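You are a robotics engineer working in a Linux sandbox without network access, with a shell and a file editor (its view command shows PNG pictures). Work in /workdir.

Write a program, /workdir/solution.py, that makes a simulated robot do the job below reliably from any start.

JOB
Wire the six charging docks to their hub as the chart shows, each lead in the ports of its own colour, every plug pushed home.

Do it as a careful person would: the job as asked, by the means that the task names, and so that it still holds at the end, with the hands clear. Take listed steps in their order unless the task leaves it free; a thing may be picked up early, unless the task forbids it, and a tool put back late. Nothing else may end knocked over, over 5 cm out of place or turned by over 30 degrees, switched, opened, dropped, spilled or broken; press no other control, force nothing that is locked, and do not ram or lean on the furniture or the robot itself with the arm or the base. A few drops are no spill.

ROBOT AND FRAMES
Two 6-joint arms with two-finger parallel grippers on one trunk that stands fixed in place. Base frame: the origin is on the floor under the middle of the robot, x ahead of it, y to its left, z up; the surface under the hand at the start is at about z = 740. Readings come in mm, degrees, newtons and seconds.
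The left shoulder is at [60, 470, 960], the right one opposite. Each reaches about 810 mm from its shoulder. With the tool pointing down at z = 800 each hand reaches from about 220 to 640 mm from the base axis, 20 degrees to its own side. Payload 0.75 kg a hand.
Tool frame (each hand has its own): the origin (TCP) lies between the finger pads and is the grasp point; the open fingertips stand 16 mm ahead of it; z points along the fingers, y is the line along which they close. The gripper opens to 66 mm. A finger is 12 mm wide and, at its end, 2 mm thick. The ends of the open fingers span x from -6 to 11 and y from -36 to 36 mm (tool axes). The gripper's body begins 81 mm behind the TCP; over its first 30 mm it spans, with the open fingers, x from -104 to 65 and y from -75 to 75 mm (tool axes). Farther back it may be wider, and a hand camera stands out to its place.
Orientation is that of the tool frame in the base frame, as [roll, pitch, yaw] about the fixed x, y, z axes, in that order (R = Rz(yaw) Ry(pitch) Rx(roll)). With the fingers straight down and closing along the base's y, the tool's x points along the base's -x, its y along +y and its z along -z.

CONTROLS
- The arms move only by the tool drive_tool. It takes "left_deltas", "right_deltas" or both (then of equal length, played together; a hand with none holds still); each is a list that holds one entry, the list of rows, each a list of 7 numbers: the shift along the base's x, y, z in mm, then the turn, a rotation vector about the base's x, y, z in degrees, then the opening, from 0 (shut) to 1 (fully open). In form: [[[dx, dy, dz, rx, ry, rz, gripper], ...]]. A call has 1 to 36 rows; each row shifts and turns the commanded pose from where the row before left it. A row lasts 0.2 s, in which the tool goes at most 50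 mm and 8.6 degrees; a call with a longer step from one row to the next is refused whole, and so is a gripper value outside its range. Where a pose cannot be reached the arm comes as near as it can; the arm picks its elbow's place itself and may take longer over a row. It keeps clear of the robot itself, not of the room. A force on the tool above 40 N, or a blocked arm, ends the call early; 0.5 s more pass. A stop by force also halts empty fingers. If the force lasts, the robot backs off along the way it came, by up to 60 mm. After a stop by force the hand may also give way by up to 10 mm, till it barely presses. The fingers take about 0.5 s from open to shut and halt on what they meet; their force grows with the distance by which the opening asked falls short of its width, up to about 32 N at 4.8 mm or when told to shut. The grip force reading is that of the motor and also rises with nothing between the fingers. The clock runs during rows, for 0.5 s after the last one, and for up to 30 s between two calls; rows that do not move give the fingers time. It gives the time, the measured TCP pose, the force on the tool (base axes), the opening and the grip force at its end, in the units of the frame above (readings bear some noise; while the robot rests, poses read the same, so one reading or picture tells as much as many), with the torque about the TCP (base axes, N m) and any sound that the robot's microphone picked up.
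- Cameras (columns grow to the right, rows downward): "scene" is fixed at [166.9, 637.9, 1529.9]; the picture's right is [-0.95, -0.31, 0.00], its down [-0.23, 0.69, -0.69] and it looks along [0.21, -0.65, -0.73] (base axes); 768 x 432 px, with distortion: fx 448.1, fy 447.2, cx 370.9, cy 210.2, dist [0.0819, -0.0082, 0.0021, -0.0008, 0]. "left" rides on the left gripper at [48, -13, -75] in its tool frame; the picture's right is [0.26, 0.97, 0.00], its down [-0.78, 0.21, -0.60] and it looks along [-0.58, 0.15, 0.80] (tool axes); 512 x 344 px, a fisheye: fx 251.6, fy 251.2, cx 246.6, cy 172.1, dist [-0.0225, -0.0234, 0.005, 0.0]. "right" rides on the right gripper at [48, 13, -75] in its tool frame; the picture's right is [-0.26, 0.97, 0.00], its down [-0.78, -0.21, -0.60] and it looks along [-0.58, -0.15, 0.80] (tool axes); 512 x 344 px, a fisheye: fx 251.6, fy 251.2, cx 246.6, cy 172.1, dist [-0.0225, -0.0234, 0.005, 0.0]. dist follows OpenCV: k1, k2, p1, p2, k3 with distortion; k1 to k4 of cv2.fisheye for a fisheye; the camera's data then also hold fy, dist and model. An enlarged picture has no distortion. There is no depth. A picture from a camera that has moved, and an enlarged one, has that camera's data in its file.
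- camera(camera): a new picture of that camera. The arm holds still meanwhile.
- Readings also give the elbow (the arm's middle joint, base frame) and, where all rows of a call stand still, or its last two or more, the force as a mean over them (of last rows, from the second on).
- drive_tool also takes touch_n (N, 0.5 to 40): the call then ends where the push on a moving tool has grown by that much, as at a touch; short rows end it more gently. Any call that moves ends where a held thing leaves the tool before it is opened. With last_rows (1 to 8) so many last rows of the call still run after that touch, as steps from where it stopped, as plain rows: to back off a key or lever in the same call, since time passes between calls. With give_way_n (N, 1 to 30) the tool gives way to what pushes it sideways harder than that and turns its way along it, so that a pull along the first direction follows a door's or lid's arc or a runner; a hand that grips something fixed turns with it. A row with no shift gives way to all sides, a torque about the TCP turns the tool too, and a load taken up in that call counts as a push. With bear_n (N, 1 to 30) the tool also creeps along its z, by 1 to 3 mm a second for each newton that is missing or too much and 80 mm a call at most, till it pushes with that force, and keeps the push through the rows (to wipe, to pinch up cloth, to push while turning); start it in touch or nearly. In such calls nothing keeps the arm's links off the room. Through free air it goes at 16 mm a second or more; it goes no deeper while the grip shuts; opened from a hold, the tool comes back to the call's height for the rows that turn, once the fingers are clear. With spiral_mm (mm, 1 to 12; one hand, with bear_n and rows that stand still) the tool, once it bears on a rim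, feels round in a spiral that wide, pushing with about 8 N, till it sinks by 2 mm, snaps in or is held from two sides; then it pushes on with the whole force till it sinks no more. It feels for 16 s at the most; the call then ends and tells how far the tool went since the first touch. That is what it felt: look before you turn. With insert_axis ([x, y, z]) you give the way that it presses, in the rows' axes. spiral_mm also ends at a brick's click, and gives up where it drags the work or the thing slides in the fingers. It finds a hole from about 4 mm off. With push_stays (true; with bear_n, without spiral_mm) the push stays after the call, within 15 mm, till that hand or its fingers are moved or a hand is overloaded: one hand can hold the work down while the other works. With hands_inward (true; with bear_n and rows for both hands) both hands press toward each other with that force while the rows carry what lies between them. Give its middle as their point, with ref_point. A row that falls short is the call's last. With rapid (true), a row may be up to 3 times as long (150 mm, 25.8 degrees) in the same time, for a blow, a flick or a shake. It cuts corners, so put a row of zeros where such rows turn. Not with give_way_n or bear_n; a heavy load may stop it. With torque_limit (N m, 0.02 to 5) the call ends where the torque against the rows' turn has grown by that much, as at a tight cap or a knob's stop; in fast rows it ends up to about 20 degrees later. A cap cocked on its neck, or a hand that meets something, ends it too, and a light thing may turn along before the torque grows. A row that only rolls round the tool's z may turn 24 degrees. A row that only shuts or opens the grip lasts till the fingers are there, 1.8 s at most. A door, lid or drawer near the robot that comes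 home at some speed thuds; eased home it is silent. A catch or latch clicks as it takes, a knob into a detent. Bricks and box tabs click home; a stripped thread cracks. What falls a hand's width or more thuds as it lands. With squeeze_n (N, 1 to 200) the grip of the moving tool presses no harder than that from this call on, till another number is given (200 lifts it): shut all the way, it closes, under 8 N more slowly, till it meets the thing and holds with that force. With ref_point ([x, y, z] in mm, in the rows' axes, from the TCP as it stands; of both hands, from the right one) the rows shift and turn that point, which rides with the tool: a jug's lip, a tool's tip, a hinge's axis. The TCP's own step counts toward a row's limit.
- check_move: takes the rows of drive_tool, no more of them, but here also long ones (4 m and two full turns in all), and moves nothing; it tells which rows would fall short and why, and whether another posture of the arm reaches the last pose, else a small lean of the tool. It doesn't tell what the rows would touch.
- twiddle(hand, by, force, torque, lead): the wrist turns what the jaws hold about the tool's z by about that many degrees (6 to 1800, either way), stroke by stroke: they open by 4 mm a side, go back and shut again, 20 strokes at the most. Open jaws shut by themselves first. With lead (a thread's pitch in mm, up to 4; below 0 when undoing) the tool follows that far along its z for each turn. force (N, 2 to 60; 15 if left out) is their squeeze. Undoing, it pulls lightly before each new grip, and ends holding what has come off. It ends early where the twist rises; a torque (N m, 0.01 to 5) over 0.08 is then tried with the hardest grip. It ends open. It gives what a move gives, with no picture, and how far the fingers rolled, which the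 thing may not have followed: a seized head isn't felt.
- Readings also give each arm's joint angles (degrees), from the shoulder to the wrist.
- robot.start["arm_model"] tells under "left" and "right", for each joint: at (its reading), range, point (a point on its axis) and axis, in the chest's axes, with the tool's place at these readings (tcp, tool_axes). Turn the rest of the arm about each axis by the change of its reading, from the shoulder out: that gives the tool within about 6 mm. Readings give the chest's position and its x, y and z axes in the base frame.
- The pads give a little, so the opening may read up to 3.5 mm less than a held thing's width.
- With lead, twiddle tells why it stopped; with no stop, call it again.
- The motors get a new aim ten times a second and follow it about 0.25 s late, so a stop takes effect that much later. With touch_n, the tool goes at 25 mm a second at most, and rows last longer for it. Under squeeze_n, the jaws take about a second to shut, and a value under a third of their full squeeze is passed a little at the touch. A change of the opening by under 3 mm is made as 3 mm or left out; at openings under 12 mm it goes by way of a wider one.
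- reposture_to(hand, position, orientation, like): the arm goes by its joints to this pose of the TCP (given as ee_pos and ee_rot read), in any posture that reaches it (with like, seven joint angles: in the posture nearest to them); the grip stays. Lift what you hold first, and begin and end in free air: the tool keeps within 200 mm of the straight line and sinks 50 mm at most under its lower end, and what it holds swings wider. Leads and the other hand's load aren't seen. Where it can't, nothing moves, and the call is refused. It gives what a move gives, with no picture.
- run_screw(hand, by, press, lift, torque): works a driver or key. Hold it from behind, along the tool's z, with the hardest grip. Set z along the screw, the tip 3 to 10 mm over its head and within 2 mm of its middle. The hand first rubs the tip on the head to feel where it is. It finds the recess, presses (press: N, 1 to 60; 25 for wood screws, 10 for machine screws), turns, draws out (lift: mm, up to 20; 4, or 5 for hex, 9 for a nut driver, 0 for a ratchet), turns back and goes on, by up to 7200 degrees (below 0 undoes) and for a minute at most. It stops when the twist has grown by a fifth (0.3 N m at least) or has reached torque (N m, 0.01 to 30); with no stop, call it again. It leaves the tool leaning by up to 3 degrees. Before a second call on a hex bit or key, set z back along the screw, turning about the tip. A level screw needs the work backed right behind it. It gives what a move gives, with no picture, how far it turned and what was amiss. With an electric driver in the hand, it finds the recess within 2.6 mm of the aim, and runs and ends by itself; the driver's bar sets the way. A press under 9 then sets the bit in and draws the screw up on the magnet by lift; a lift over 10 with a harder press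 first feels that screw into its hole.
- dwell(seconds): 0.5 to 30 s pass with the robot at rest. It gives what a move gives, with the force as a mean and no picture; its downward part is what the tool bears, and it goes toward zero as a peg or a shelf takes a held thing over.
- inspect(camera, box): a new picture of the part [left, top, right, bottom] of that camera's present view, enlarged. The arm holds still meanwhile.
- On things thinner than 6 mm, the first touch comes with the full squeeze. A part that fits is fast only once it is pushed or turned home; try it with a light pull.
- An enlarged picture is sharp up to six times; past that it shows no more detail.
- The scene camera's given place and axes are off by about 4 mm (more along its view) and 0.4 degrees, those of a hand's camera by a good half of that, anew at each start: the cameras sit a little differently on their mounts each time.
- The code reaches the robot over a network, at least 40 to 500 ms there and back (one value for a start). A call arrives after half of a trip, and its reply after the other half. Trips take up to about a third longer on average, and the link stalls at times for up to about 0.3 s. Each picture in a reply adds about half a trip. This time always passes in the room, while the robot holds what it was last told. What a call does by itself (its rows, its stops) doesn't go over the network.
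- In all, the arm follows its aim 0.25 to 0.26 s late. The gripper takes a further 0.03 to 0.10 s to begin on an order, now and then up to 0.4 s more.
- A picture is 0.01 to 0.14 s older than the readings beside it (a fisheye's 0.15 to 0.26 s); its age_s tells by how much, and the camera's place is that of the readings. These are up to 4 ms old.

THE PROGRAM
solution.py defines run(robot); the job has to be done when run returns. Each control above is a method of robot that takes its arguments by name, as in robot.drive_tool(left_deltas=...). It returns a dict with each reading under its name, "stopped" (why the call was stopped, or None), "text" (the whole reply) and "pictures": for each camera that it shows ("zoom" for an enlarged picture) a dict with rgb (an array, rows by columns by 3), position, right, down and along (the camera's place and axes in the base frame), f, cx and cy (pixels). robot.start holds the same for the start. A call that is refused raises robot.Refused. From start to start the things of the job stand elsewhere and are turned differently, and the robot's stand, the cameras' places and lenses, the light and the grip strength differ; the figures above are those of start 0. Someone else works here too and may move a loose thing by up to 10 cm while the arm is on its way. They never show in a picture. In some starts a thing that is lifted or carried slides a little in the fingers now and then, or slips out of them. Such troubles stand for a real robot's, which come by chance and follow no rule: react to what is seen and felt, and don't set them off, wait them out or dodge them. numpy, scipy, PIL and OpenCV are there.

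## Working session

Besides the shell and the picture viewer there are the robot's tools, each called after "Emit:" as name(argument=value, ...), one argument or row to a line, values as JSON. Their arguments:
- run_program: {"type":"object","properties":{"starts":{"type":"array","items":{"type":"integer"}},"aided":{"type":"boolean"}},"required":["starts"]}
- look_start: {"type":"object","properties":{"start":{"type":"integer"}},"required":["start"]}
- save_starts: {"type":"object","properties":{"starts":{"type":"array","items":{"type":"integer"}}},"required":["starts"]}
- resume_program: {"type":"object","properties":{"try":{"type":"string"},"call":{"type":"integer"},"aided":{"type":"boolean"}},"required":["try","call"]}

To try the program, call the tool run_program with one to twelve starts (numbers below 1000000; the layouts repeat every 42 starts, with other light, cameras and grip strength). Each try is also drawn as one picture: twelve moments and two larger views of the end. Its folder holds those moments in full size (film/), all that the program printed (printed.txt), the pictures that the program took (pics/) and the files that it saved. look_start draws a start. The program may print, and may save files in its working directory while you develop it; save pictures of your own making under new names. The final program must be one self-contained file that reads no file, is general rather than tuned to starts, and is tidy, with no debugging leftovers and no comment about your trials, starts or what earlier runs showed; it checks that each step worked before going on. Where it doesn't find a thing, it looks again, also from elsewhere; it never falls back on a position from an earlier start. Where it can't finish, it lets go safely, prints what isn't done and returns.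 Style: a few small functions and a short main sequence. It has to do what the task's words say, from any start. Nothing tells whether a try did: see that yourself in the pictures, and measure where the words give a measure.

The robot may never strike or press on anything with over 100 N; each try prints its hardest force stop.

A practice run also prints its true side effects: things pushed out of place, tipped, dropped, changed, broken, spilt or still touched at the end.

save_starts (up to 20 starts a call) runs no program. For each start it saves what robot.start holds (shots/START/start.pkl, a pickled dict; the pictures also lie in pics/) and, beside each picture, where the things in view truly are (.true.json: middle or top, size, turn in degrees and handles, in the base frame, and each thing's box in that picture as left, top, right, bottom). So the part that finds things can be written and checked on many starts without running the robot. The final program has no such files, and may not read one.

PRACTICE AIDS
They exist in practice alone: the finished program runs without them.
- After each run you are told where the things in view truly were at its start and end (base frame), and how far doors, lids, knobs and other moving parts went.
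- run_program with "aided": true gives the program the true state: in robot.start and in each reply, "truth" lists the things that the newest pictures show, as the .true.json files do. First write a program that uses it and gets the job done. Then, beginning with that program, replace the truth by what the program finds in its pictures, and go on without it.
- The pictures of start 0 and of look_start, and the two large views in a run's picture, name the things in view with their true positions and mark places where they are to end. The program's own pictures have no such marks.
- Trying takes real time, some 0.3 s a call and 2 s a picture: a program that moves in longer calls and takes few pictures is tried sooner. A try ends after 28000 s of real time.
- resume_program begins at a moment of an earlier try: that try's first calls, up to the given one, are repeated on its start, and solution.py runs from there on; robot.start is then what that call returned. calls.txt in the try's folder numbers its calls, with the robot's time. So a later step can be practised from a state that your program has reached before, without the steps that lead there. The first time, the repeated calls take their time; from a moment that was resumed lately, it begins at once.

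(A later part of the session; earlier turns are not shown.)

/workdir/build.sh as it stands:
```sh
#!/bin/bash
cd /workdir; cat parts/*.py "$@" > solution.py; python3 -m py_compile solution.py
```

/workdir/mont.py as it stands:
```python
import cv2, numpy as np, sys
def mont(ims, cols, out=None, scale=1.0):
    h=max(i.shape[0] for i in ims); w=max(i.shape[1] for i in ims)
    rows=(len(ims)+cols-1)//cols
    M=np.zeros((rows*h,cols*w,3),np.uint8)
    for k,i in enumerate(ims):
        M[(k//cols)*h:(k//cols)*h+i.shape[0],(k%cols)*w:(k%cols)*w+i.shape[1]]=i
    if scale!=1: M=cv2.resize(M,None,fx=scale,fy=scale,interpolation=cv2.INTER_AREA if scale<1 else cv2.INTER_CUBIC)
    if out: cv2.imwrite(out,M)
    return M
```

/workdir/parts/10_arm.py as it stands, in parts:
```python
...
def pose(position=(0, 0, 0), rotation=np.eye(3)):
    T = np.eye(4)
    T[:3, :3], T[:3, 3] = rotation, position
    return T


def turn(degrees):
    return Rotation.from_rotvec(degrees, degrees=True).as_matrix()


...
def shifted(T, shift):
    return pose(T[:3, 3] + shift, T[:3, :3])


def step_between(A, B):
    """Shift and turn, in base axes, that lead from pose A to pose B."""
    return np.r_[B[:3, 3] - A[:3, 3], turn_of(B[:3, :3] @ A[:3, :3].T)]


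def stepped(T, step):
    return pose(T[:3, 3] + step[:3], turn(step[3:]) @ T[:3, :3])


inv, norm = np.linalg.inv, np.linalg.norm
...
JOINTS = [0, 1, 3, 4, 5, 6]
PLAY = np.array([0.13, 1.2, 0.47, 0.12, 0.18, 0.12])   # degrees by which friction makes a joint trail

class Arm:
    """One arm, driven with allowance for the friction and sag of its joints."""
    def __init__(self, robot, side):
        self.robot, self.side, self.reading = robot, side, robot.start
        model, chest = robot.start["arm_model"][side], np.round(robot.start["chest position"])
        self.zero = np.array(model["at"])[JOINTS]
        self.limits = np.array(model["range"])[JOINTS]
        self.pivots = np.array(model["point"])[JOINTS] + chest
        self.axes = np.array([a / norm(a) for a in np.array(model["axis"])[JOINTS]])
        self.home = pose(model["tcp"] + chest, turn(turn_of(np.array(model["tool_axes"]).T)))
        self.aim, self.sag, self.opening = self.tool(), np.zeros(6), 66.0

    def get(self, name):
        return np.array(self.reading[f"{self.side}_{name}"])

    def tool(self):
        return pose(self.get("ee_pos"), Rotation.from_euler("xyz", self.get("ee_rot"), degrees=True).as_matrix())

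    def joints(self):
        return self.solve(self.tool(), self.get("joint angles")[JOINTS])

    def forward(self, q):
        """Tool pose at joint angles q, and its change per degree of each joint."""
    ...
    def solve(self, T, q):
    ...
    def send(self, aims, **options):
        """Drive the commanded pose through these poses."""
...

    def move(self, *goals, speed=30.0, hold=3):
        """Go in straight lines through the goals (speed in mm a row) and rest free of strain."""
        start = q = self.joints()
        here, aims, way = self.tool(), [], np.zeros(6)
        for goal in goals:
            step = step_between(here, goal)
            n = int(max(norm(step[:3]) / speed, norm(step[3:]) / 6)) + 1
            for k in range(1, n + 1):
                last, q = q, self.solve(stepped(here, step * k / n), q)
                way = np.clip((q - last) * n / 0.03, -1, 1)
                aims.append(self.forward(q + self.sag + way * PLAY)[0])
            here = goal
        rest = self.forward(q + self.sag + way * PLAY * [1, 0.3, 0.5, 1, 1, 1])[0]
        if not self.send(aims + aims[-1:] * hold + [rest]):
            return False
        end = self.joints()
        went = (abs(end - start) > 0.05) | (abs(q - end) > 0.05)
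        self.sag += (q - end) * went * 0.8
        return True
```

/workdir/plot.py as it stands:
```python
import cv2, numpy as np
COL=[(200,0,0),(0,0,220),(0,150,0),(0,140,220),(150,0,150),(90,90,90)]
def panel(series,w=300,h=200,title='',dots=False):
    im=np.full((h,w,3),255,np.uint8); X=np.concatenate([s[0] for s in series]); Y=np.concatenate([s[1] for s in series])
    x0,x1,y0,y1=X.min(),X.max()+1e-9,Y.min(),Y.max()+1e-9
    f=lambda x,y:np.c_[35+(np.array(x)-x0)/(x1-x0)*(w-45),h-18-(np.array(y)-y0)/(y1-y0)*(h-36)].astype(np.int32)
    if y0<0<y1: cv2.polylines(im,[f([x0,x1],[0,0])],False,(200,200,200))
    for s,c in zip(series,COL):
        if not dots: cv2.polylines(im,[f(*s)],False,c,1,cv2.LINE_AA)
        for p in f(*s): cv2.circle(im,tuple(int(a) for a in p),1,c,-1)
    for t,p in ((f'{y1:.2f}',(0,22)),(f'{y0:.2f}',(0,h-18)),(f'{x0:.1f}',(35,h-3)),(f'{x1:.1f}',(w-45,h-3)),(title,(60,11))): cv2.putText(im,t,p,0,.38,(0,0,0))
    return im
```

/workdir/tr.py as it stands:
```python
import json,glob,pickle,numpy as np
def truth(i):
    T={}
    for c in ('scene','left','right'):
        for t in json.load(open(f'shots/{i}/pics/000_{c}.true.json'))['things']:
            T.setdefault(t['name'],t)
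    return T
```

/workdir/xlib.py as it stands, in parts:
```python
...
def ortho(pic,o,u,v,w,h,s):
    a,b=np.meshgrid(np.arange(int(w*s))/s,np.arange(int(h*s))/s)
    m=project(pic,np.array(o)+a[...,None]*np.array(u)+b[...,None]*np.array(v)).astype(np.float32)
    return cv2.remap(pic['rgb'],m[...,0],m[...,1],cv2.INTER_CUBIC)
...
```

Emit:
run_program(
  starts=[1],
)

```text
start 1: the program ran to its end; ended at 177 s after 100 calls; force stops 0; side effects: none; picture: runs/007_start1/film.png
truly, at the start (base frame, mm): blue lead middle [312.0, 91.0, 742.0]; flat blue plug middle [315.0, -79.0, 746.0], turned -179.0 degrees; round blue plug middle [309.0, 260.0, 746.0], turned 1.0 degrees; yellow lead middle [234.0, 145.0, 742.0]; flat yellow plug middle [239.0, -25.0, 746.0], turned -178.0 degrees; round yellow plug middle [229.0, 314.0, 746.0], turned 2.0 degrees; red lead middle [428.0, -9.0, 742.0]; flat red plug middle [425.0, -179.0, 746.0], turned 179.0 degrees; round red plug middle [430.0, 160.0, 746.0], turned -1.0 degrees; green lead middle [355.0, -250.0, 742.0]; flat green plug middle [355.0, -81.0, 746.0], turned 0.0 degrees; round green plug middle [356.0, -420.0, 746.0], turned -180.0 degrees; purple lead middle [250.0, -376.0, 742.0]; flat purple plug middle [230.0, -208.0, 746.0], turned 7.0 degrees; round purple plug middle [271.0, -545.0, 746.0], turned -173.0 degrees; orange lead middle [400.0, -236.0, 742.0]
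truly, at the end (base frame, mm): blue lead middle [312.0, 91.0, 742.0]; flat blue plug middle [315.0, -79.0, 746.0], turned -179.0 degrees; round blue plug middle [309.0, 260.0, 746.0], turned 1.0 degrees; yellow lead middle [234.0, 145.0, 742.0]; flat yellow plug middle [239.0, -25.0, 746.0], turned -178.0 degrees; round yellow plug middle [229.0, 314.0, 746.0], turned 2.0 degrees; red lead middle [428.0, -9.0, 742.0]; flat red plug middle [425.0, -179.0, 746.0], turned 179.0 degrees; round red plug middle [430.0, 160.0, 746.0], turned -1.0 degrees; green lead middle [355.0, -250.0, 742.0]; flat green plug middle [355.0, -81.0, 746.0], turned 0.0 degrees; round green plug middle [356.0, -420.0, 746.0], turned -180.0 degrees; purple lead middle [250.0, -376.0, 742.0]; flat purple plug middle [230.0, -208.0, 746.0], turned 7.0 degrees; orange lead middle [400.0, -236.0, 742.0]; flat orange plug middle [389.0, -67.0, 746.0], turned 4.0 degrees
right rms by iteration
 [[0.56 0.57 0.7  0.13 0.1  0.21]
 [0.89 1.01 0.76 0.22 0.13 0.22]
 [1.16 0.9  0.91 0.23 0.22 0.18]
 [0.55 0.83 0.69 0.23 0.17 0.21]] [-0.05 -0.16 -1.62  0.36  0.97 -0.33] 85.7
left rms by iteration
 [[1.19 1.19 2.19 0.36 0.26 0.19]
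 [1.07 1.53 2.45 0.45 0.33 0.25]
 [1.37 1.55 2.4  0.41 0.33 0.28]
 [1.6  1.63 2.79 0.43 0.39 0.23]] [ 0.11  0.06 -0.9   0.08  0.51  0.36] 174.1
```

```bash
cd /workdir; python3 -c "
import pickle,numpy as np
np.set_printoptions(precision=2,suppress=True,linewidth=160)
for h,q0,g,q1,s in pickle.load(open('runs/007_start1/log.pkl','rb'))[4:28]: print('want',g-q0,'got',q1-q0,'sag',s)
"
```

```text
want [ 0.64 -0.55 -0.25  0.09  0.5   0.05] got [ 0.7  -0.66 -0.2   0.15  0.46  0.22] sag [-0.06 -0.1  -1.35  0.55  0.7  -0.51]
want [-0.06  0.1  -0.04 -0.06  0.04 -0.17] got [-0.11  0.13 -0.13 -0.07  0.21 -0.77] sag [-0.1  -0.02 -1.39  0.5   0.73 -0.64]
want [ 0.05 -0.03  0.09  0.01 -0.17  0.6 ] got [ 0.1   0.01  0.18 -0.02 -0.48  0.9 ] sag [-0.06 -0.04 -1.32  0.5   0.59 -0.16]
want [-0.05 -0.04 -0.1   0.03  0.3  -0.29] got [-0.17 -0.09 -0.11 -0.11  0.46  0.04] sag [-0.11 -0.04 -1.39  0.5   0.84 -0.4 ]
want [-0.29  0.55 -0.4   0.14 -0.39 -0.68] got [-0.21  0.58 -0.33  0.28 -0.6  -0.86] sag [-0.01  0.   -1.38  0.62  0.71 -0.67]
want [-0.08 -0.03 -0.06 -0.14  0.21  0.18] got [-0.12 -0.03 -0.39 -0.33  0.25  0.27] sag [-0.07 -0.02 -1.43  0.51  0.88 -0.52]
want [ 0.05 -0.    0.32  0.2  -0.04 -0.09] got [ 0.1  -0.06  0.74  0.7  -0.15 -0.57] sag [-0.04 -0.02 -1.17  0.66  0.85 -0.59]
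want [-0.06  0.06 -0.41 -0.5   0.11  0.48] got [-0.01  0.19 -0.47 -1.13  0.4   1.03] sag [-0.08  0.02 -1.5   0.26  0.93 -0.21]
want [-0.22  0.48 -0.34  0.51 -0.54 -0.54] got [-0.24  0.5  -0.34  0.71 -0.75 -0.7 ] sag [-0.08 -0.09 -1.46  0.76  0.7  -0.65]
want [ 0.02 -0.02 -0.01 -0.2   0.2   0.16] got [ 0.06  0.03 -0.14 -0.35  0.41  0.38] sag [-0.07 -0.1  -1.46  0.6   0.86 -0.52]
want [-0.05 -0.05  0.14  0.15 -0.21 -0.21] got [-0.1  -0.03  0.25  0.48 -0.62 -0.74] sag [-0.1  -0.14 -1.35  0.72  0.69 -0.69]
want [ 0.05 -0.02 -0.11 -0.33  0.41  0.53] got [ 0.18 -0.13 -0.18 -0.44  0.78  0.85] sag [-0.06 -0.14 -1.44  0.46  1.02 -0.27]
want [-0.42 -1.01  1.18  0.16 -0.48 -0.63] got [-0.63 -0.81  1.13  0.27 -0.77 -0.84] sag [-0.16 -0.06 -1.38  0.54  0.73 -0.52]
want [ 0.21 -0.21  0.05 -0.11  0.3   0.22] got [ 0.24 -0.21  0.12 -0.27  0.6   0.31] sag [ 0.   -0.22 -1.35  0.46  0.97 -0.35]
want [-0.03  0.   -0.07  0.16 -0.3  -0.09] got [-0.01  0.02 -0.11  0.25 -0.53 -0.06] sag [-0.02 -0.22 -1.4   0.59  0.73 -0.42]
want [-0.02 -0.02  0.04 -0.09  0.23 -0.03] got [-0.14 -0.02  0.12  0.13  0.31 -0.37] sag [-0.02 -0.22 -1.37  0.51  0.91 -0.44]
want [ 0.91  0.4  -0.56 -0.26  0.32  1.06] got [ 0.97  0.32 -0.56 -0.37  0.38  1.36] sag [ 0.07 -0.22 -1.44  0.34  0.84 -0.17]
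want [-0.07  0.08 -0.    0.11 -0.06 -0.3 ] got [-0.05  0.05 -0.08  0.26 -0.25 -0.44] sag [ 0.01 -0.16 -1.44  0.42  0.8  -0.41]
want [-0.01  0.03  0.08 -0.16  0.2   0.14] got [-0.02 -0.02  0.23 -0.63  0.42  0.45] sag [ 0.   -0.16 -1.38  0.3   0.95 -0.3 ]
want [ 0.    0.05 -0.15  0.47 -0.23 -0.31] got [ 0.04  0.07 -0.23  0.41 -0.4  -0.06] sag [ 0.   -0.16 -1.5   0.68  0.77 -0.54]
want [-0.3   0.09  0.61 -0.33 -0.49  0.04] got [-0.28  0.02  0.74 -0.36 -0.54  0.29] sag [ 0.   -0.18 -1.44  0.73  0.91 -0.73]
want [-0.02  0.07 -0.13  0.04  0.06 -0.25] got [-0.    0.02 -0.05  0.17  0.05 -0.78] sag [-0.01 -0.12 -1.54  0.76  0.96 -0.93]
want [-0.02  0.05 -0.08 -0.13  0.01  0.53] got [-0.04  0.18 -0.2  -0.33  0.12  0.75] sag [-0.01 -0.08 -1.61  0.65  0.96 -0.51]
want [ 0.02 -0.13  0.12  0.2  -0.1  -0.23] got [ 0.14 -0.26  0.22  0.12 -0.28 -0.16] sag [-0.01 -0.18 -1.52  0.81  0.88 -0.69]
```

```bash
cd /workdir; python3 -c "
import pickle,numpy as np
from plot import *
from mont import *
np.set_printoptions(precision=2,suppress=True,linewidth=160)
PLAY=np.array([0.13, 1.2, 0.47, 0.12, 0.18, 0.12])
L=pickle.load(open('runs/007_start1/log.pkl','rb')); P=[]
for hh in ('right','left'):
    D=[(g+s+np.clip((g-q0)/.03,-1,1)*PLAY-q1,q1-q0) for h,q0,g,q1,s in L if h==hh][2:]
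    e=np.array([d[0] for d in D]); dq=np.array([d[1] for d in D])
    P+=[panel([(dq[:,j],e[:,j])],260,190,f'{hh} e{j+1} vs moved',True) for j in range(6)]
    A=[np.c_[np.ones(len(e)),np.tanh(dq[:,j]/.05)] for j in range(6)]
    f=np.array([np.linalg.lstsq(A[j],e[:,j],rcond=None)[0] for j in range(6)]); res=np.array([e[:,j]-A[j]@f[j] for j in range(6)])
    print(f.T,res.std(1)); print(np.corrcoef(res)); print('lag1',np.array([np.corrcoef(r[1:],r[:-1])[0,1] for r in res]))
mont(P,6,'v/a.png')
"
```

```text
[[-0.08 -0.1  -1.44  0.62  0.83 -0.58]
 [ 0.08  1.11  0.39  0.01  0.05 -0.  ]] [0.06 0.7  0.2  0.18 0.13 0.22]
[[ 1.   -0.13  0.19 -0.35  0.16  0.3 ]
 [-0.13  1.   -0.46 -0.25 -0.04  0.21]
 [ 0.19 -0.46  1.   -0.18 -0.46  0.07]
 [-0.35 -0.25 -0.18  1.    0.24 -0.82]
 [ 0.16 -0.04 -0.46  0.24  1.   -0.06]
 [ 0.3   0.21  0.07 -0.82 -0.06  1.  ]]
lag1 [0.08 0.16 0.11 0.23 0.22 0.22]
[[ 0.07  0.26 -0.99  0.04  0.54  0.22]
 [ 0.09  1.04  0.33 -0.04  0.07 -0.12]] [0.08 0.17 0.18 0.2  0.11 0.26]
[[ 1.   -0.01 -0.13 -0.34  0.31  0.43]
 [-0.01  1.   -0.26  0.06  0.3  -0.09]
 [-0.13 -0.26  1.    0.07 -0.16 -0.07]
 [-0.34  0.06  0.07  1.    0.2  -0.85]
 [ 0.31  0.3  -0.16  0.2   1.   -0.02]
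 [ 0.43 -0.09 -0.07 -0.85 -0.02  1.  ]]
lag1 [ 0.1   0.34 -0.17  0.13  0.21  0.32]
```

View /workdir/v/a.png

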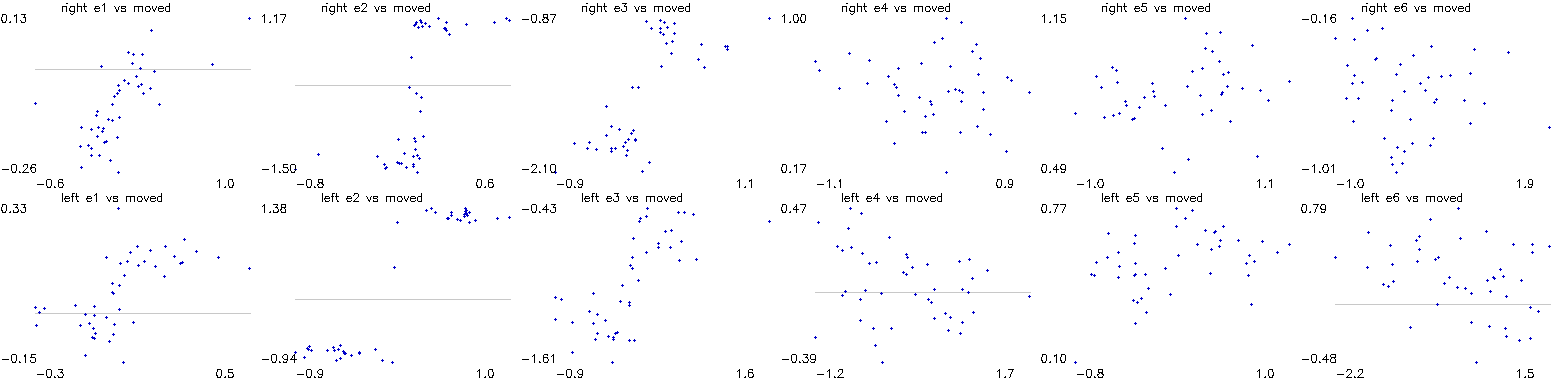

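```bash
cd /workdir
python3 - <<'E'
s=open('parts/10_arm.py').read()
s=s.replace("PLAY = np.array([0.13, 1.2, 0.47, 0.12, 0.18, 0.12])   # degrees by which friction makes a joint trail",
"PLAY = np.array([0.08, 1.1, 0.38, 0.01, 0.05, 0.01])    # degrees by which friction makes a joint trail\nJITTER = np.array([0.05, 0.07, 0.1, 0.2, 0.12, 0.22])   # degrees by which like moves differ")
s=s.replace("self.aim, self.sag, self.opening = self.tool(), np.zeros(6), 66.0",
"""self.aim, self.opening = self.tool(), 66.0
        self.sag, self.play = np.zeros(6), PLAY.copy()
        self.doubt = np.array([np.diag([1, (0.2 * p) ** 2]) for p in PLAY])""")
i=s.index("    def move(self")
s=s[:i]+'''    def learn(self, miss, way, travel):
        """Kalman update of each joint's sag and play from how far a move fell short."""
        for j, P in enumerate(self.doubt):
            P += np.diag([(0.02 * travel) ** 2 + 0.02 ** 2, (0.002 * travel * PLAY[j]) ** 2])
            if abs(way[j]) == 1:
                h = np.array([1, way[j]])
                gain = P @ h / (h @ P @ h + JITTER[j] ** 2)
                self.sag[j] += gain[0] * miss[j]
                self.play[j] = np.clip(self.play[j] + gain[1] * miss[j], 0.4 * PLAY[j], 1.8 * PLAY[j])
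                P -= np.outer(gain, h @ P)

    def move(self, *goals, speed=30.0, hold=3):
        """Go in straight lines through the goals (speed in mm a row) and rest free of strain."""
        start = q = self.joints()
        here, aims = self.tool(), []
        for goal in goals:
            step = step_between(here, goal)
            n = int(max(norm(step[:3]) / speed, norm(step[3:]) / 6)) + 1
            for k in range(1, n + 1):
                last, q = q, self.solve(stepped(here, step * k / n), q)
                way = np.sign(q - last) * (abs(q - last) * n > 0.6 * JITTER)
                aims.append(self.forward(q + self.sag + way * self.play)[0])
            here = goal
        rest = self.forward(q + self.sag + way * self.play * [1, 0.2, 0.4, 1, 1, 1])[0]
        done = self.send(aims + aims[-1:] * hold + [rest])
        if done:
            self.learn(q - self.joints(), way, abs(q - start).max())
        return done

    def settle(self, goal, within=0.8, tries=4, **options):
        """Move to the goal, and again until the readings are this near it."""
        for _ in range(tries):
            if not self.move(goal, **options) or norm(step_between(goal, self.tool())[:3]) < within:
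                break

    def grip(self, opening, rows=4):
        self.opening = opening
        self.send([self.aim] * rows)
'''
open('parts/10_arm.py','w').write(s)
E
cat > dbg.py <<'E'
import pickle
np.set_printoptions(precision=2,suppress=True,linewidth=160)
def ori(yaw,tilt): return turn([0,0,yaw])@turn([0,-tilt,0])@np.diag([-1.,1,-1])
LOG=[]
def pic(a,box=None,tag='',cam=None):
    cam=cam or a.side
    r=a.robot.camera(camera=cam) if box is None else a.robot.inspect(camera=cam,box=[float(b) for b in box])
    p=list(r['pictures'].values())[0]; LOG.append(dict(tag=tag,cam=cam,pic=p,r=a.reading,truth=r.get('truth'))); return p
def show(a,G=None,t=''):
    print(t,a.reading['t'],a.tool()[:3,3],'' if G is None else step_between(G,a.tool()),'F',a.get('ft_force'),'w',a.get('grip_width'),a.get('grasp_force'),a.reading['stopped'] or '')
def save(): pickle.dump(LOG,open('log.pkl','wb'))
E
cat > e.py <<'E'
def run(robot):
    for h,P,yaw,port in (('right',[355,-81,746],90,[465,-106,766]),('left',[309,260,746],91,[465,233,766])):
        a=Arm(robot,h); a.opening=36
        for t in (0,25,45):
            G=pose(np.array(port)+[-70,0,50],ori(0,t)); a.settle(G); show(a,G); pic(a,[64,40,448,300],f'port{t}')
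        G=pose(P+turn([0,0,yaw])@[-5,0,11.5],ori(yaw,25))
        a.move(shifted(G,[0,0,100])); H=shifted(G,[0,0,35]); a.settle(H); show(a,H); pic(a,None,'hover'); pic(a,[170,10,340,180],'hover')
        for dz in (12,8,4,0,-4,-8):
            a.move(shifted(G,[0,0,dz])); show(a,G,f'dz{dz}')
        pic(a,[170,40,340,210],'down')
        a.grip(0,6); show(a,G,'shut'); pic(a,[170,40,340,210],'shut')
        a.move(shifted(G,[0,0,60])); show(a); pic(a,None,'lift')
        G=pose(np.array(port)+[-45,0,11.5],ori(0,25)); a.move(shifted(G,[-20,0,30])); a.settle(G); show(a,G)
        pic(a,None,'front'); pic(a,[190,70,320,200],'front'); pic(a,None,'scene','scene')
        a.move(shifted(G,[-40,0,0])); a.grip(36); a.move(pose([300,300 if h=='left' else -400,950],ori(0,0)))
    save()
E
./build.sh dbg.py e.py
```

```text
(no output)
```

Emit:
run_program(
  starts=[1],
  aided=true,
)

```text
start 1: the program ran to its end; ended at 124 s after 76 calls; force stops 0; side effects: none; picture: runs/008_start1/film.png
truly, at the start (base frame, mm): blue lead middle [312.0, 91.0, 742.0]; flat blue plug middle [315.0, -79.0, 746.0], turned -179.0 degrees; round blue plug middle [309.0, 260.0, 746.0], turned 1.0 degrees; yellow lead middle [234.0, 145.0, 742.0]; flat yellow plug middle [239.0, -25.0, 746.0], turned -178.0 degrees; round yellow plug middle [229.0, 314.0, 746.0], turned 2.0 degrees; red lead middle [428.0, -9.0, 742.0]; flat red plug middle [425.0, -179.0, 746.0], turned 179.0 degrees; round red plug middle [430.0, 160.0, 746.0], turned -1.0 degrees; green lead middle [355.0, -250.0, 742.0]; flat green plug middle [355.0, -81.0, 746.0], turned 0.0 degrees; round green plug middle [356.0, -420.0, 746.0], turned -180.0 degrees; purple lead middle [250.0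, -376.0, 742.0]; flat purple plug middle [230.0, -208.0, 746.0], turned 7.0 degrees; round purple plug middle [271.0, -545.0, 746.0], turned -173.0 degrees; orange lead middle [400.0, -236.0, 742.0]
truly, at the end (base frame, mm): blue lead middle [313.0, 121.0, 742.0]; flat blue plug middle [315.0, -44.0, 746.0], turned -179.0 degrees; round blue plug middle [389.0, 256.0, 746.0], turned -55.0 degrees; yellow lead middle [234.0, 145.0, 742.0]; flat yellow plug middle [239.0, -25.0, 746.0], turned -178.0 degrees; round yellow plug middle [229.0, 314.0, 746.0], turned 2.0 degrees; red lead middle [428.0, -9.0, 742.0]; flat red plug middle [425.0, -179.0, 746.0], turned 179.0 degrees; round red plug middle [430.0, 160.0, 746.0], turned -1.0 degrees; green lead middle [317.0, -220.0, 743.0]; flat green plug middle [378.0, -98.0, 753.0], turned -72.0 degrees; round green plug middle [349.0, -382.0, 746.0], turned -168.0 degrees; purple lead middle [250.0, -376.0, 742.0]; flat purple plug middle [230.0, -208.0, 746.0], turned 7.0 degrees; round purple plug middle [271.0, -545.0, 746.0], turned -173.0 degrees; orange lead middle [400.0, -235.0, 742.0]
 8.5 [ 394.9 -106.4  816. ] [-0.1 -0.4  0.  -0.1  0.1  0.1] F [-0.8 -2.1 -0.9] w 35.9 0.0 
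 11.4 [ 395.3 -106.5  815.8] [ 0.3  -0.5  -0.2  -0.18 -0.2  -0.28] F [ 0.6  0.8 -0.7] w 35.9 0.1 
 19.1 [ 395.9 -105.1  817.1] [ 0.9   0.9   1.1   0.49 -0.4  -0.  ] F [-0.2  1.6 -0.8] w 35.9 0.0 
 29.7 [355.3 -85.6 792.2] [ 0.3   0.4  -0.3   0.   -0.18  0.42] F [ 3.7  2.8 -1.6] w 35.9 0.0 
dz12 32.0 [354.5 -87.3 769.5] [-0.5  -1.3  12.   -0.2  -0.09  0.06] F [ 2.2  1.2 -0.5] w 35.9 0.1 
dz8 33.7 [353.7 -86.5 765.7] [-1.3  -0.5   8.2  -0.    0.09  0.34] F [-2.7 -3.   0.9] w 35.9 0.1 
dz4 35.6 [354.5 -86.7 760.6] [-0.5  -0.7   3.1  -0.3   0.18 -0.12] F [-0.6 -2.  -0.1] w 35.9 0.1 
dz0 37.3 [354.8 -85.3 757.7] [-0.2   0.7   0.2   0.1  -0.09  0.16] F [-0.3 -0.7 -0.2] w 35.9 0.0 
dz-4 39.0 [355.3 -85.1 757.6] [ 0.3  0.9  0.1  0.2 -0.  -0.1] F [-3.6 -4.   7.6] w 36.3 0.8 
dz-8 40.7 [355.9 -85.  757.6] [ 0.9   1.    0.1   0.6  -0.18  0.51] F [-6.4 -9.7 17.1] w 37.0 2.8 
shut 43.1 [356.2 -83.  757.3] [ 1.2   3.   -0.2   0.8  -0.54  0.24] F [-3.9 -3.4  8.8] w 16.0 32.6 
 45.5 [355.7 -86.8 813.1]  F [ 0.8  0.7 -2.1] w 16.0 33.0 
 52.2 [ 419.8 -105.9  777.6] [-0.2   0.1   0.1   0.09  0.1   0.34] F [-0.8 -2.  -0.9] w 16.0 33.2 
 68.8 [395.6 233.  816.7] [ 0.6  0.   0.7  0.  -0.4  0.1] F [ 1.7 -1.1  0.2] w 35.9 0.0 
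 75.3 [394.7 233.2 815.6] [-0.3   0.2  -0.4  -0.09 -0.1  -0.14] F [ 2.4 -2.  -1.8] w 35.9 0.0 
 83.0 [394.5 233.2 815.7] [-0.5   0.2  -0.3   0.28 -0.   -0.32] F [ 0.5 -0.1 -0.5] w 35.9 0.0 
 91.8 [309.5 255.  792.9] [ 0.41 -0.    0.4   0.   -0.09  0.06] F [ 0.5 -1.2 -0.8] w 35.9 0.1 
dz12 94.1 [308.3 255.6 770.1] [-0.79  0.6  12.6  -0.    0.    0.  ] F [-1.2  1.6 -0.6] w 35.9 0.0 
dz8 95.8 [308.6 255.6 765.5] [-0.49  0.6   8.   -0.    0.09 -0.06] F [ 0.  -0.4 -0.6] w 35.9 0.2 
dz4 97.5 [308.6 255.2 761.6] [-0.49  0.2   4.1  -0.    0.09  0.04] F [-1.7  1.5 -0.2] w 35.9 0.0 
dz0 99.2 [308.4 255.2 757.5] [-0.69  0.2   0.   -0.    0.18  0.18] F [-1.5  1.3 -1. ] w 35.9 0.1 
dz-4 100.9 [310.3 254.3 756.8] [ 1.21 -0.7  -0.7  -0.09 -0.36 -0.17] F [-1.6  1.9  6.3] w 36.1 0.2 
dz-8 102.6 [310.6 254.2 756.6] [ 1.51 -0.8  -0.9   0.   -0.27 -0.53] F [-4.5  2.7 16.8] w 36.3 1.3 
shut 105.4 [308.4 253.6 756.6] [-0.69 -1.4  -0.9   0.   -0.09 -0.14] F [-5.   2.9 15.3] w 12.0 32.9 
 107.8 [309.5 254.3 814.6]  F [-0.5  0.1 -1.2] w 11.8 32.8 
 116.4 [420.2 232.9 776.9] [ 0.2  -0.1  -0.6  -0.18  0.1   0.12] F [ 1.1  0.9 -3. ] w 11.8 33.6
```

```bash
cd /workdir; cat > vl.py <<'E'
import sys,pickle
from mont import *
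L=pickle.load(open(sys.argv[1]+'/log.pkl','rb')); ims=[]
for k in eval(sys.argv[2]):
    im=L[k]['pic']['rgb'][...,::-1].copy()
    if im.shape[1]>512: im=cv2.resize(im,None,fx=512/im.shape[1],fy=512/im.shape[1],interpolation=cv2.INTER_AREA)
    cv2.putText(im,f"{k} {L[k]['tag']}",(3,16),0,.6,(255,255,255),2); ims.append(im)
mont(ims,int(sys.argv[3]),'v/a.png',float(sys.argv[4]) if len(sys.argv)>4 else 1)
E
python3 vl.py runs/008_start1 "[4,5,6,8,9,10,15,16,17,19,20,21]" 3 
```

```text
(no output)
```

View /workdir/v/a.png

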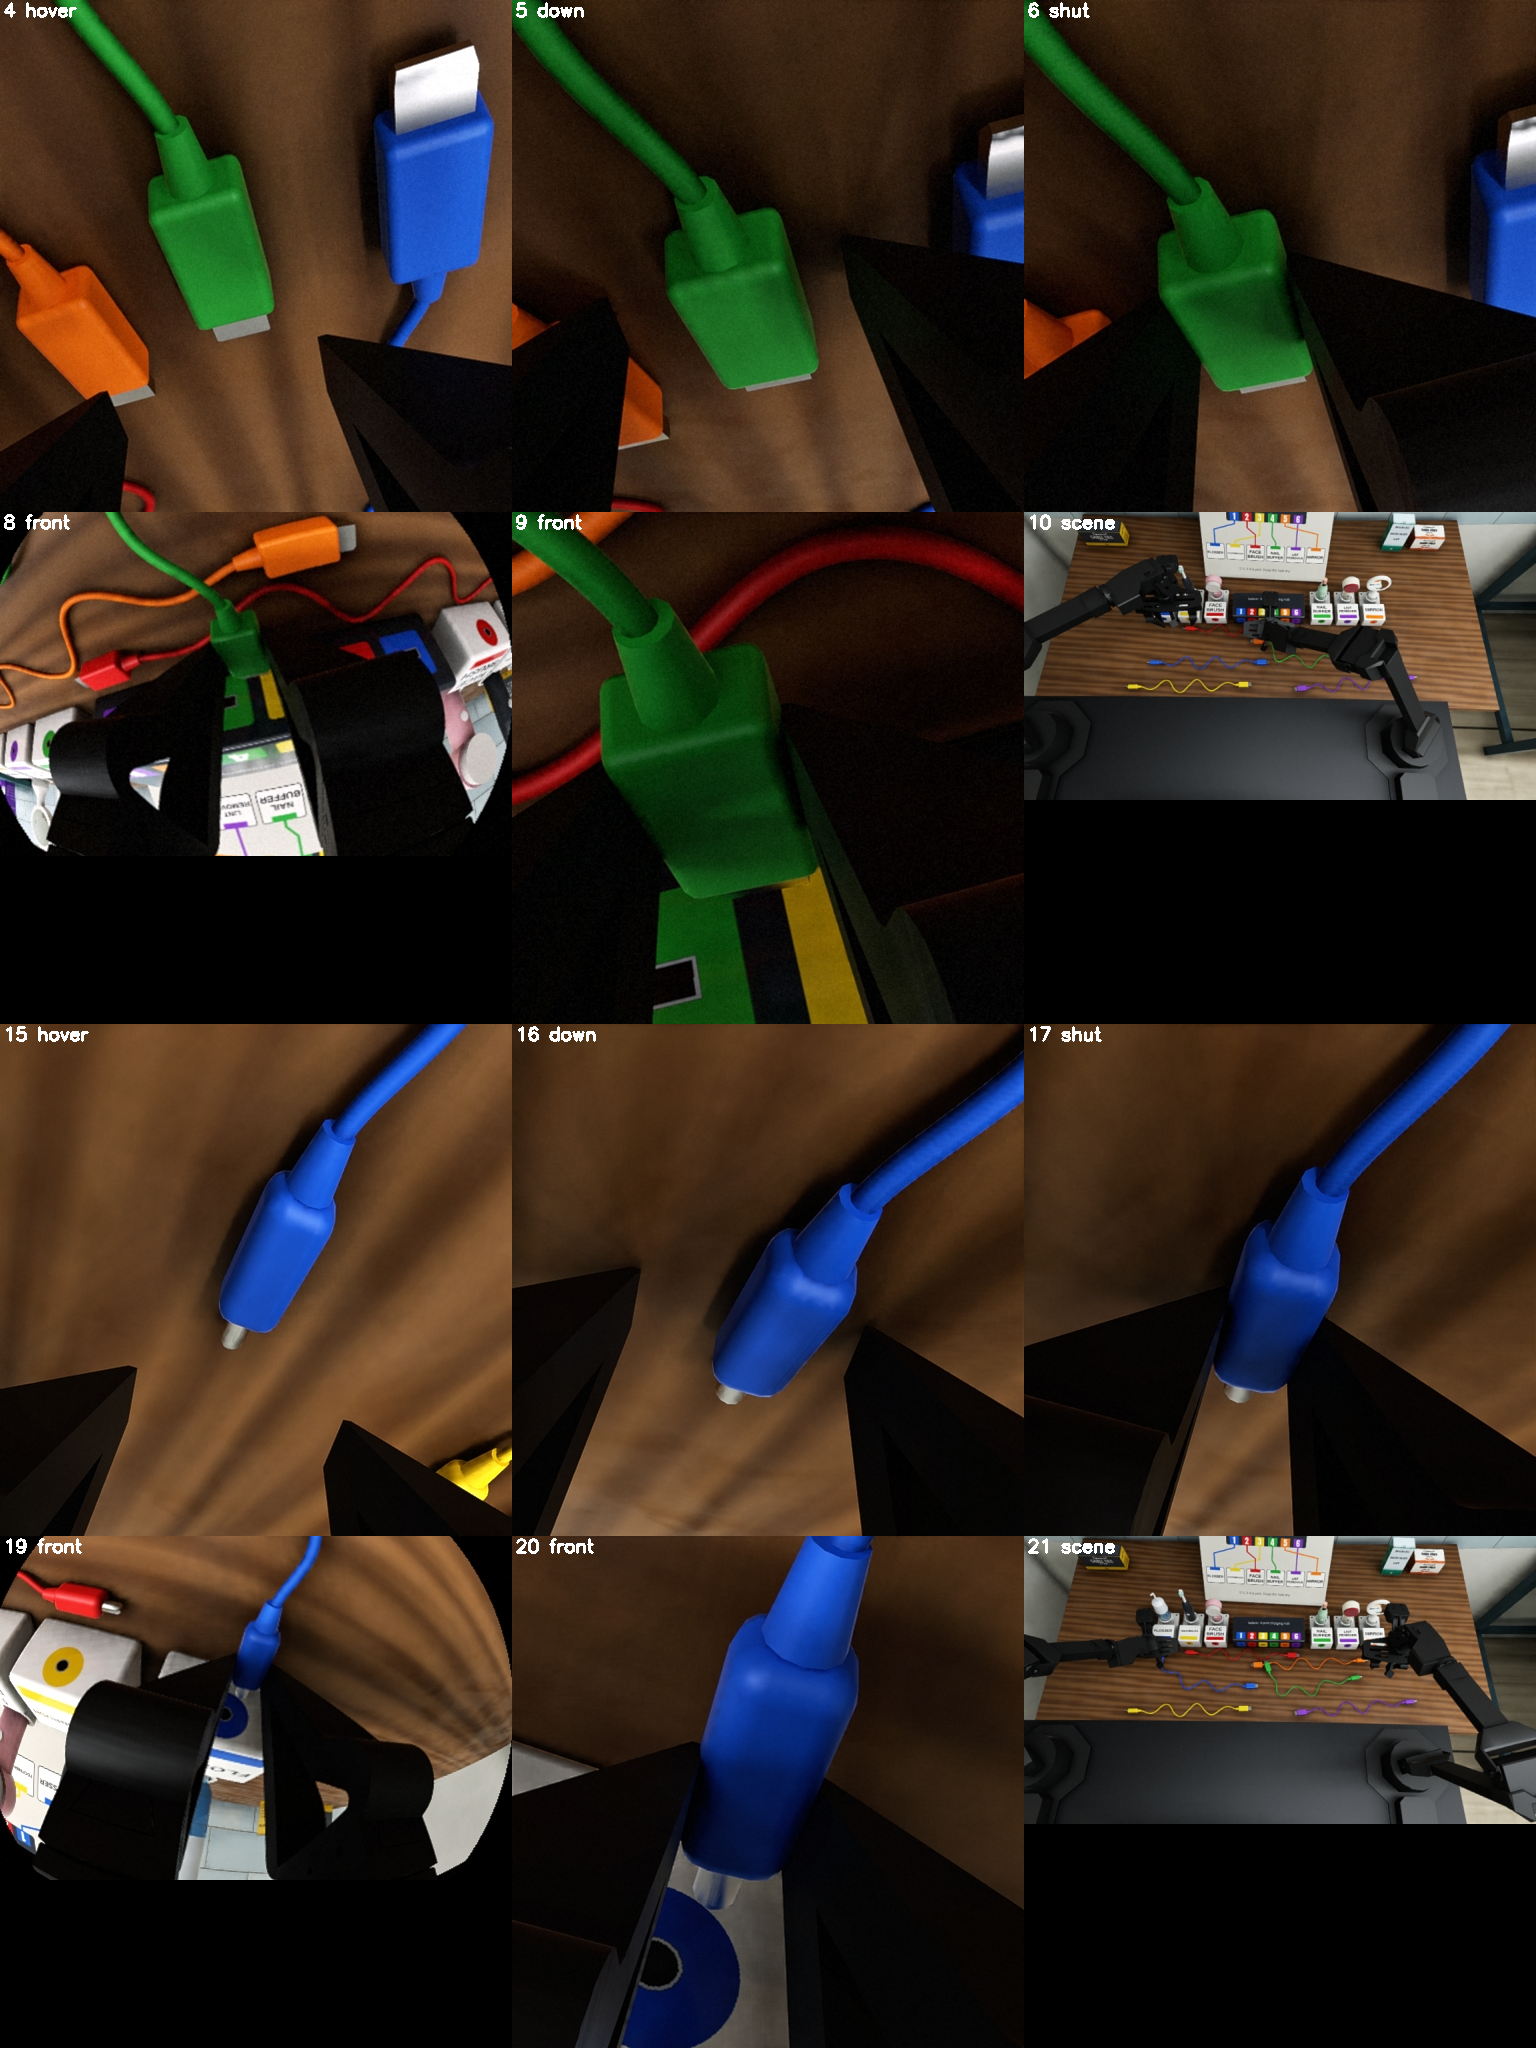

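```bash
cd /workdir
cat > m4.py <<'E'
from xlib import *
from mont import *
import json
from tr import truth
C=('blue','red','yellow','green','orange','purple'); S={c:[] for c in C+('wood',)}; ims=[]
for i in range(40):
    st=pickle.load(open(f'shots/{i}/start.pkl','rb')); T=truth(i); P=st['pictures']['scene']
    hsv=cv2.cvtColor(P['rgb'].astype(np.float32)/255,cv2.COLOR_RGB2HSV)
    o=ortho(P,[760,520,748],[0,-1,0],[-1,0,0],1200,620,1); ims.append(o[...,::-1])
    oh=cv2.cvtColor(cv2.GaussianBlur(o,(0,0),1.5).astype(np.float32)/255,cv2.COLOR_RGB2HSV)
    w=[]
    for c in C:
        if c+' lead' not in T: continue
        cs=[T[f'{k} {c} plug']['centre'] for k in ('flat','round') if f'{k} {c} plug' in T] if c!='orange' else T['orange lead']['corners'][::2]
        for x,y,z in cs:
            r,q=int(760-x),int(520-y); R=18 if c!='orange' else 35
            p=oh[max(r-R,0):r+R,max(q-R,0):q+R].reshape(-1,3); ch=p[:,1]*p[:,2]
            if len(p)==0: continue
            h0=dict(blue=220,red=358,yellow=50,green=122,orange=28,purple=275)[c]
            sc=ch*(abs((p[:,0]-h0+180)%360-180)<(25 if c in('blue','green','purple') else 12)); k=np.argsort(-sc)[:60]
            if sc[k[-1]]>.3: S[c].append(np.r_[(np.median((p[k,0]-h0+180)%360-180)+h0),np.median(p[k,1:],0)])
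            m=p[(p[:,0]>12)&(p[:,0]<40)&(p[:,2]>.2)]
            if len(m)>300: w.append(np.median(m,0))
    S['wood'].append(np.median(w,0))
for c,v in S.items(): print(c,len(v),np.percentile(v,[0,5,50,95,100],axis=0).T.round(2).tolist())
mont([ims[i] for i in (4,11,15,16,17,18,19,24,27,31,33,38)],3,'v/a.png',.5)
E
python3 m4.py
```

```text
blue 70 [[214.56, 215.16, 219.03, 223.07, 224.28], [0.63, 0.68, 0.77, 0.83, 0.85], [0.49, 0.6, 0.76, 0.88, 0.95]]
red 75 [[358.22, 360.22, 361.74, 364.14, 365.41], [0.74, 0.79, 0.84, 0.89, 0.91], [0.45, 0.61, 0.78, 0.9, 0.98]]
yellow 72 [[49.06, 49.62, 53.17, 57.58, 59.7], [0.65, 0.7, 0.8, 0.86, 0.89], [0.8, 0.86, 0.96, 1.0, 1.0]]
green 72 [[113.62, 116.46, 122.42, 127.13, 128.24], [0.52, 0.55, 0.64, 0.71, 0.73], [0.6, 0.63, 0.74, 0.85, 0.92]]
orange 79 [[24.95, 27.04, 32.51, 38.66, 39.52], [0.57, 0.68, 0.84, 0.91, 0.91], [0.59, 0.79, 0.97, 1.0, 1.0]]
purple 68 [[271.11, 272.0, 278.45, 286.16, 289.59], [0.47, 0.5, 0.62, 0.67, 0.68], [0.66, 0.68, 0.8, 0.87, 0.93]]
wood 40 [[22.82, 23.96, 25.86, 27.43, 28.47], [0.46, 0.54, 0.65, 0.71, 0.75], [0.35, 0.36, 0.41, 0.52, 0.55]]
```

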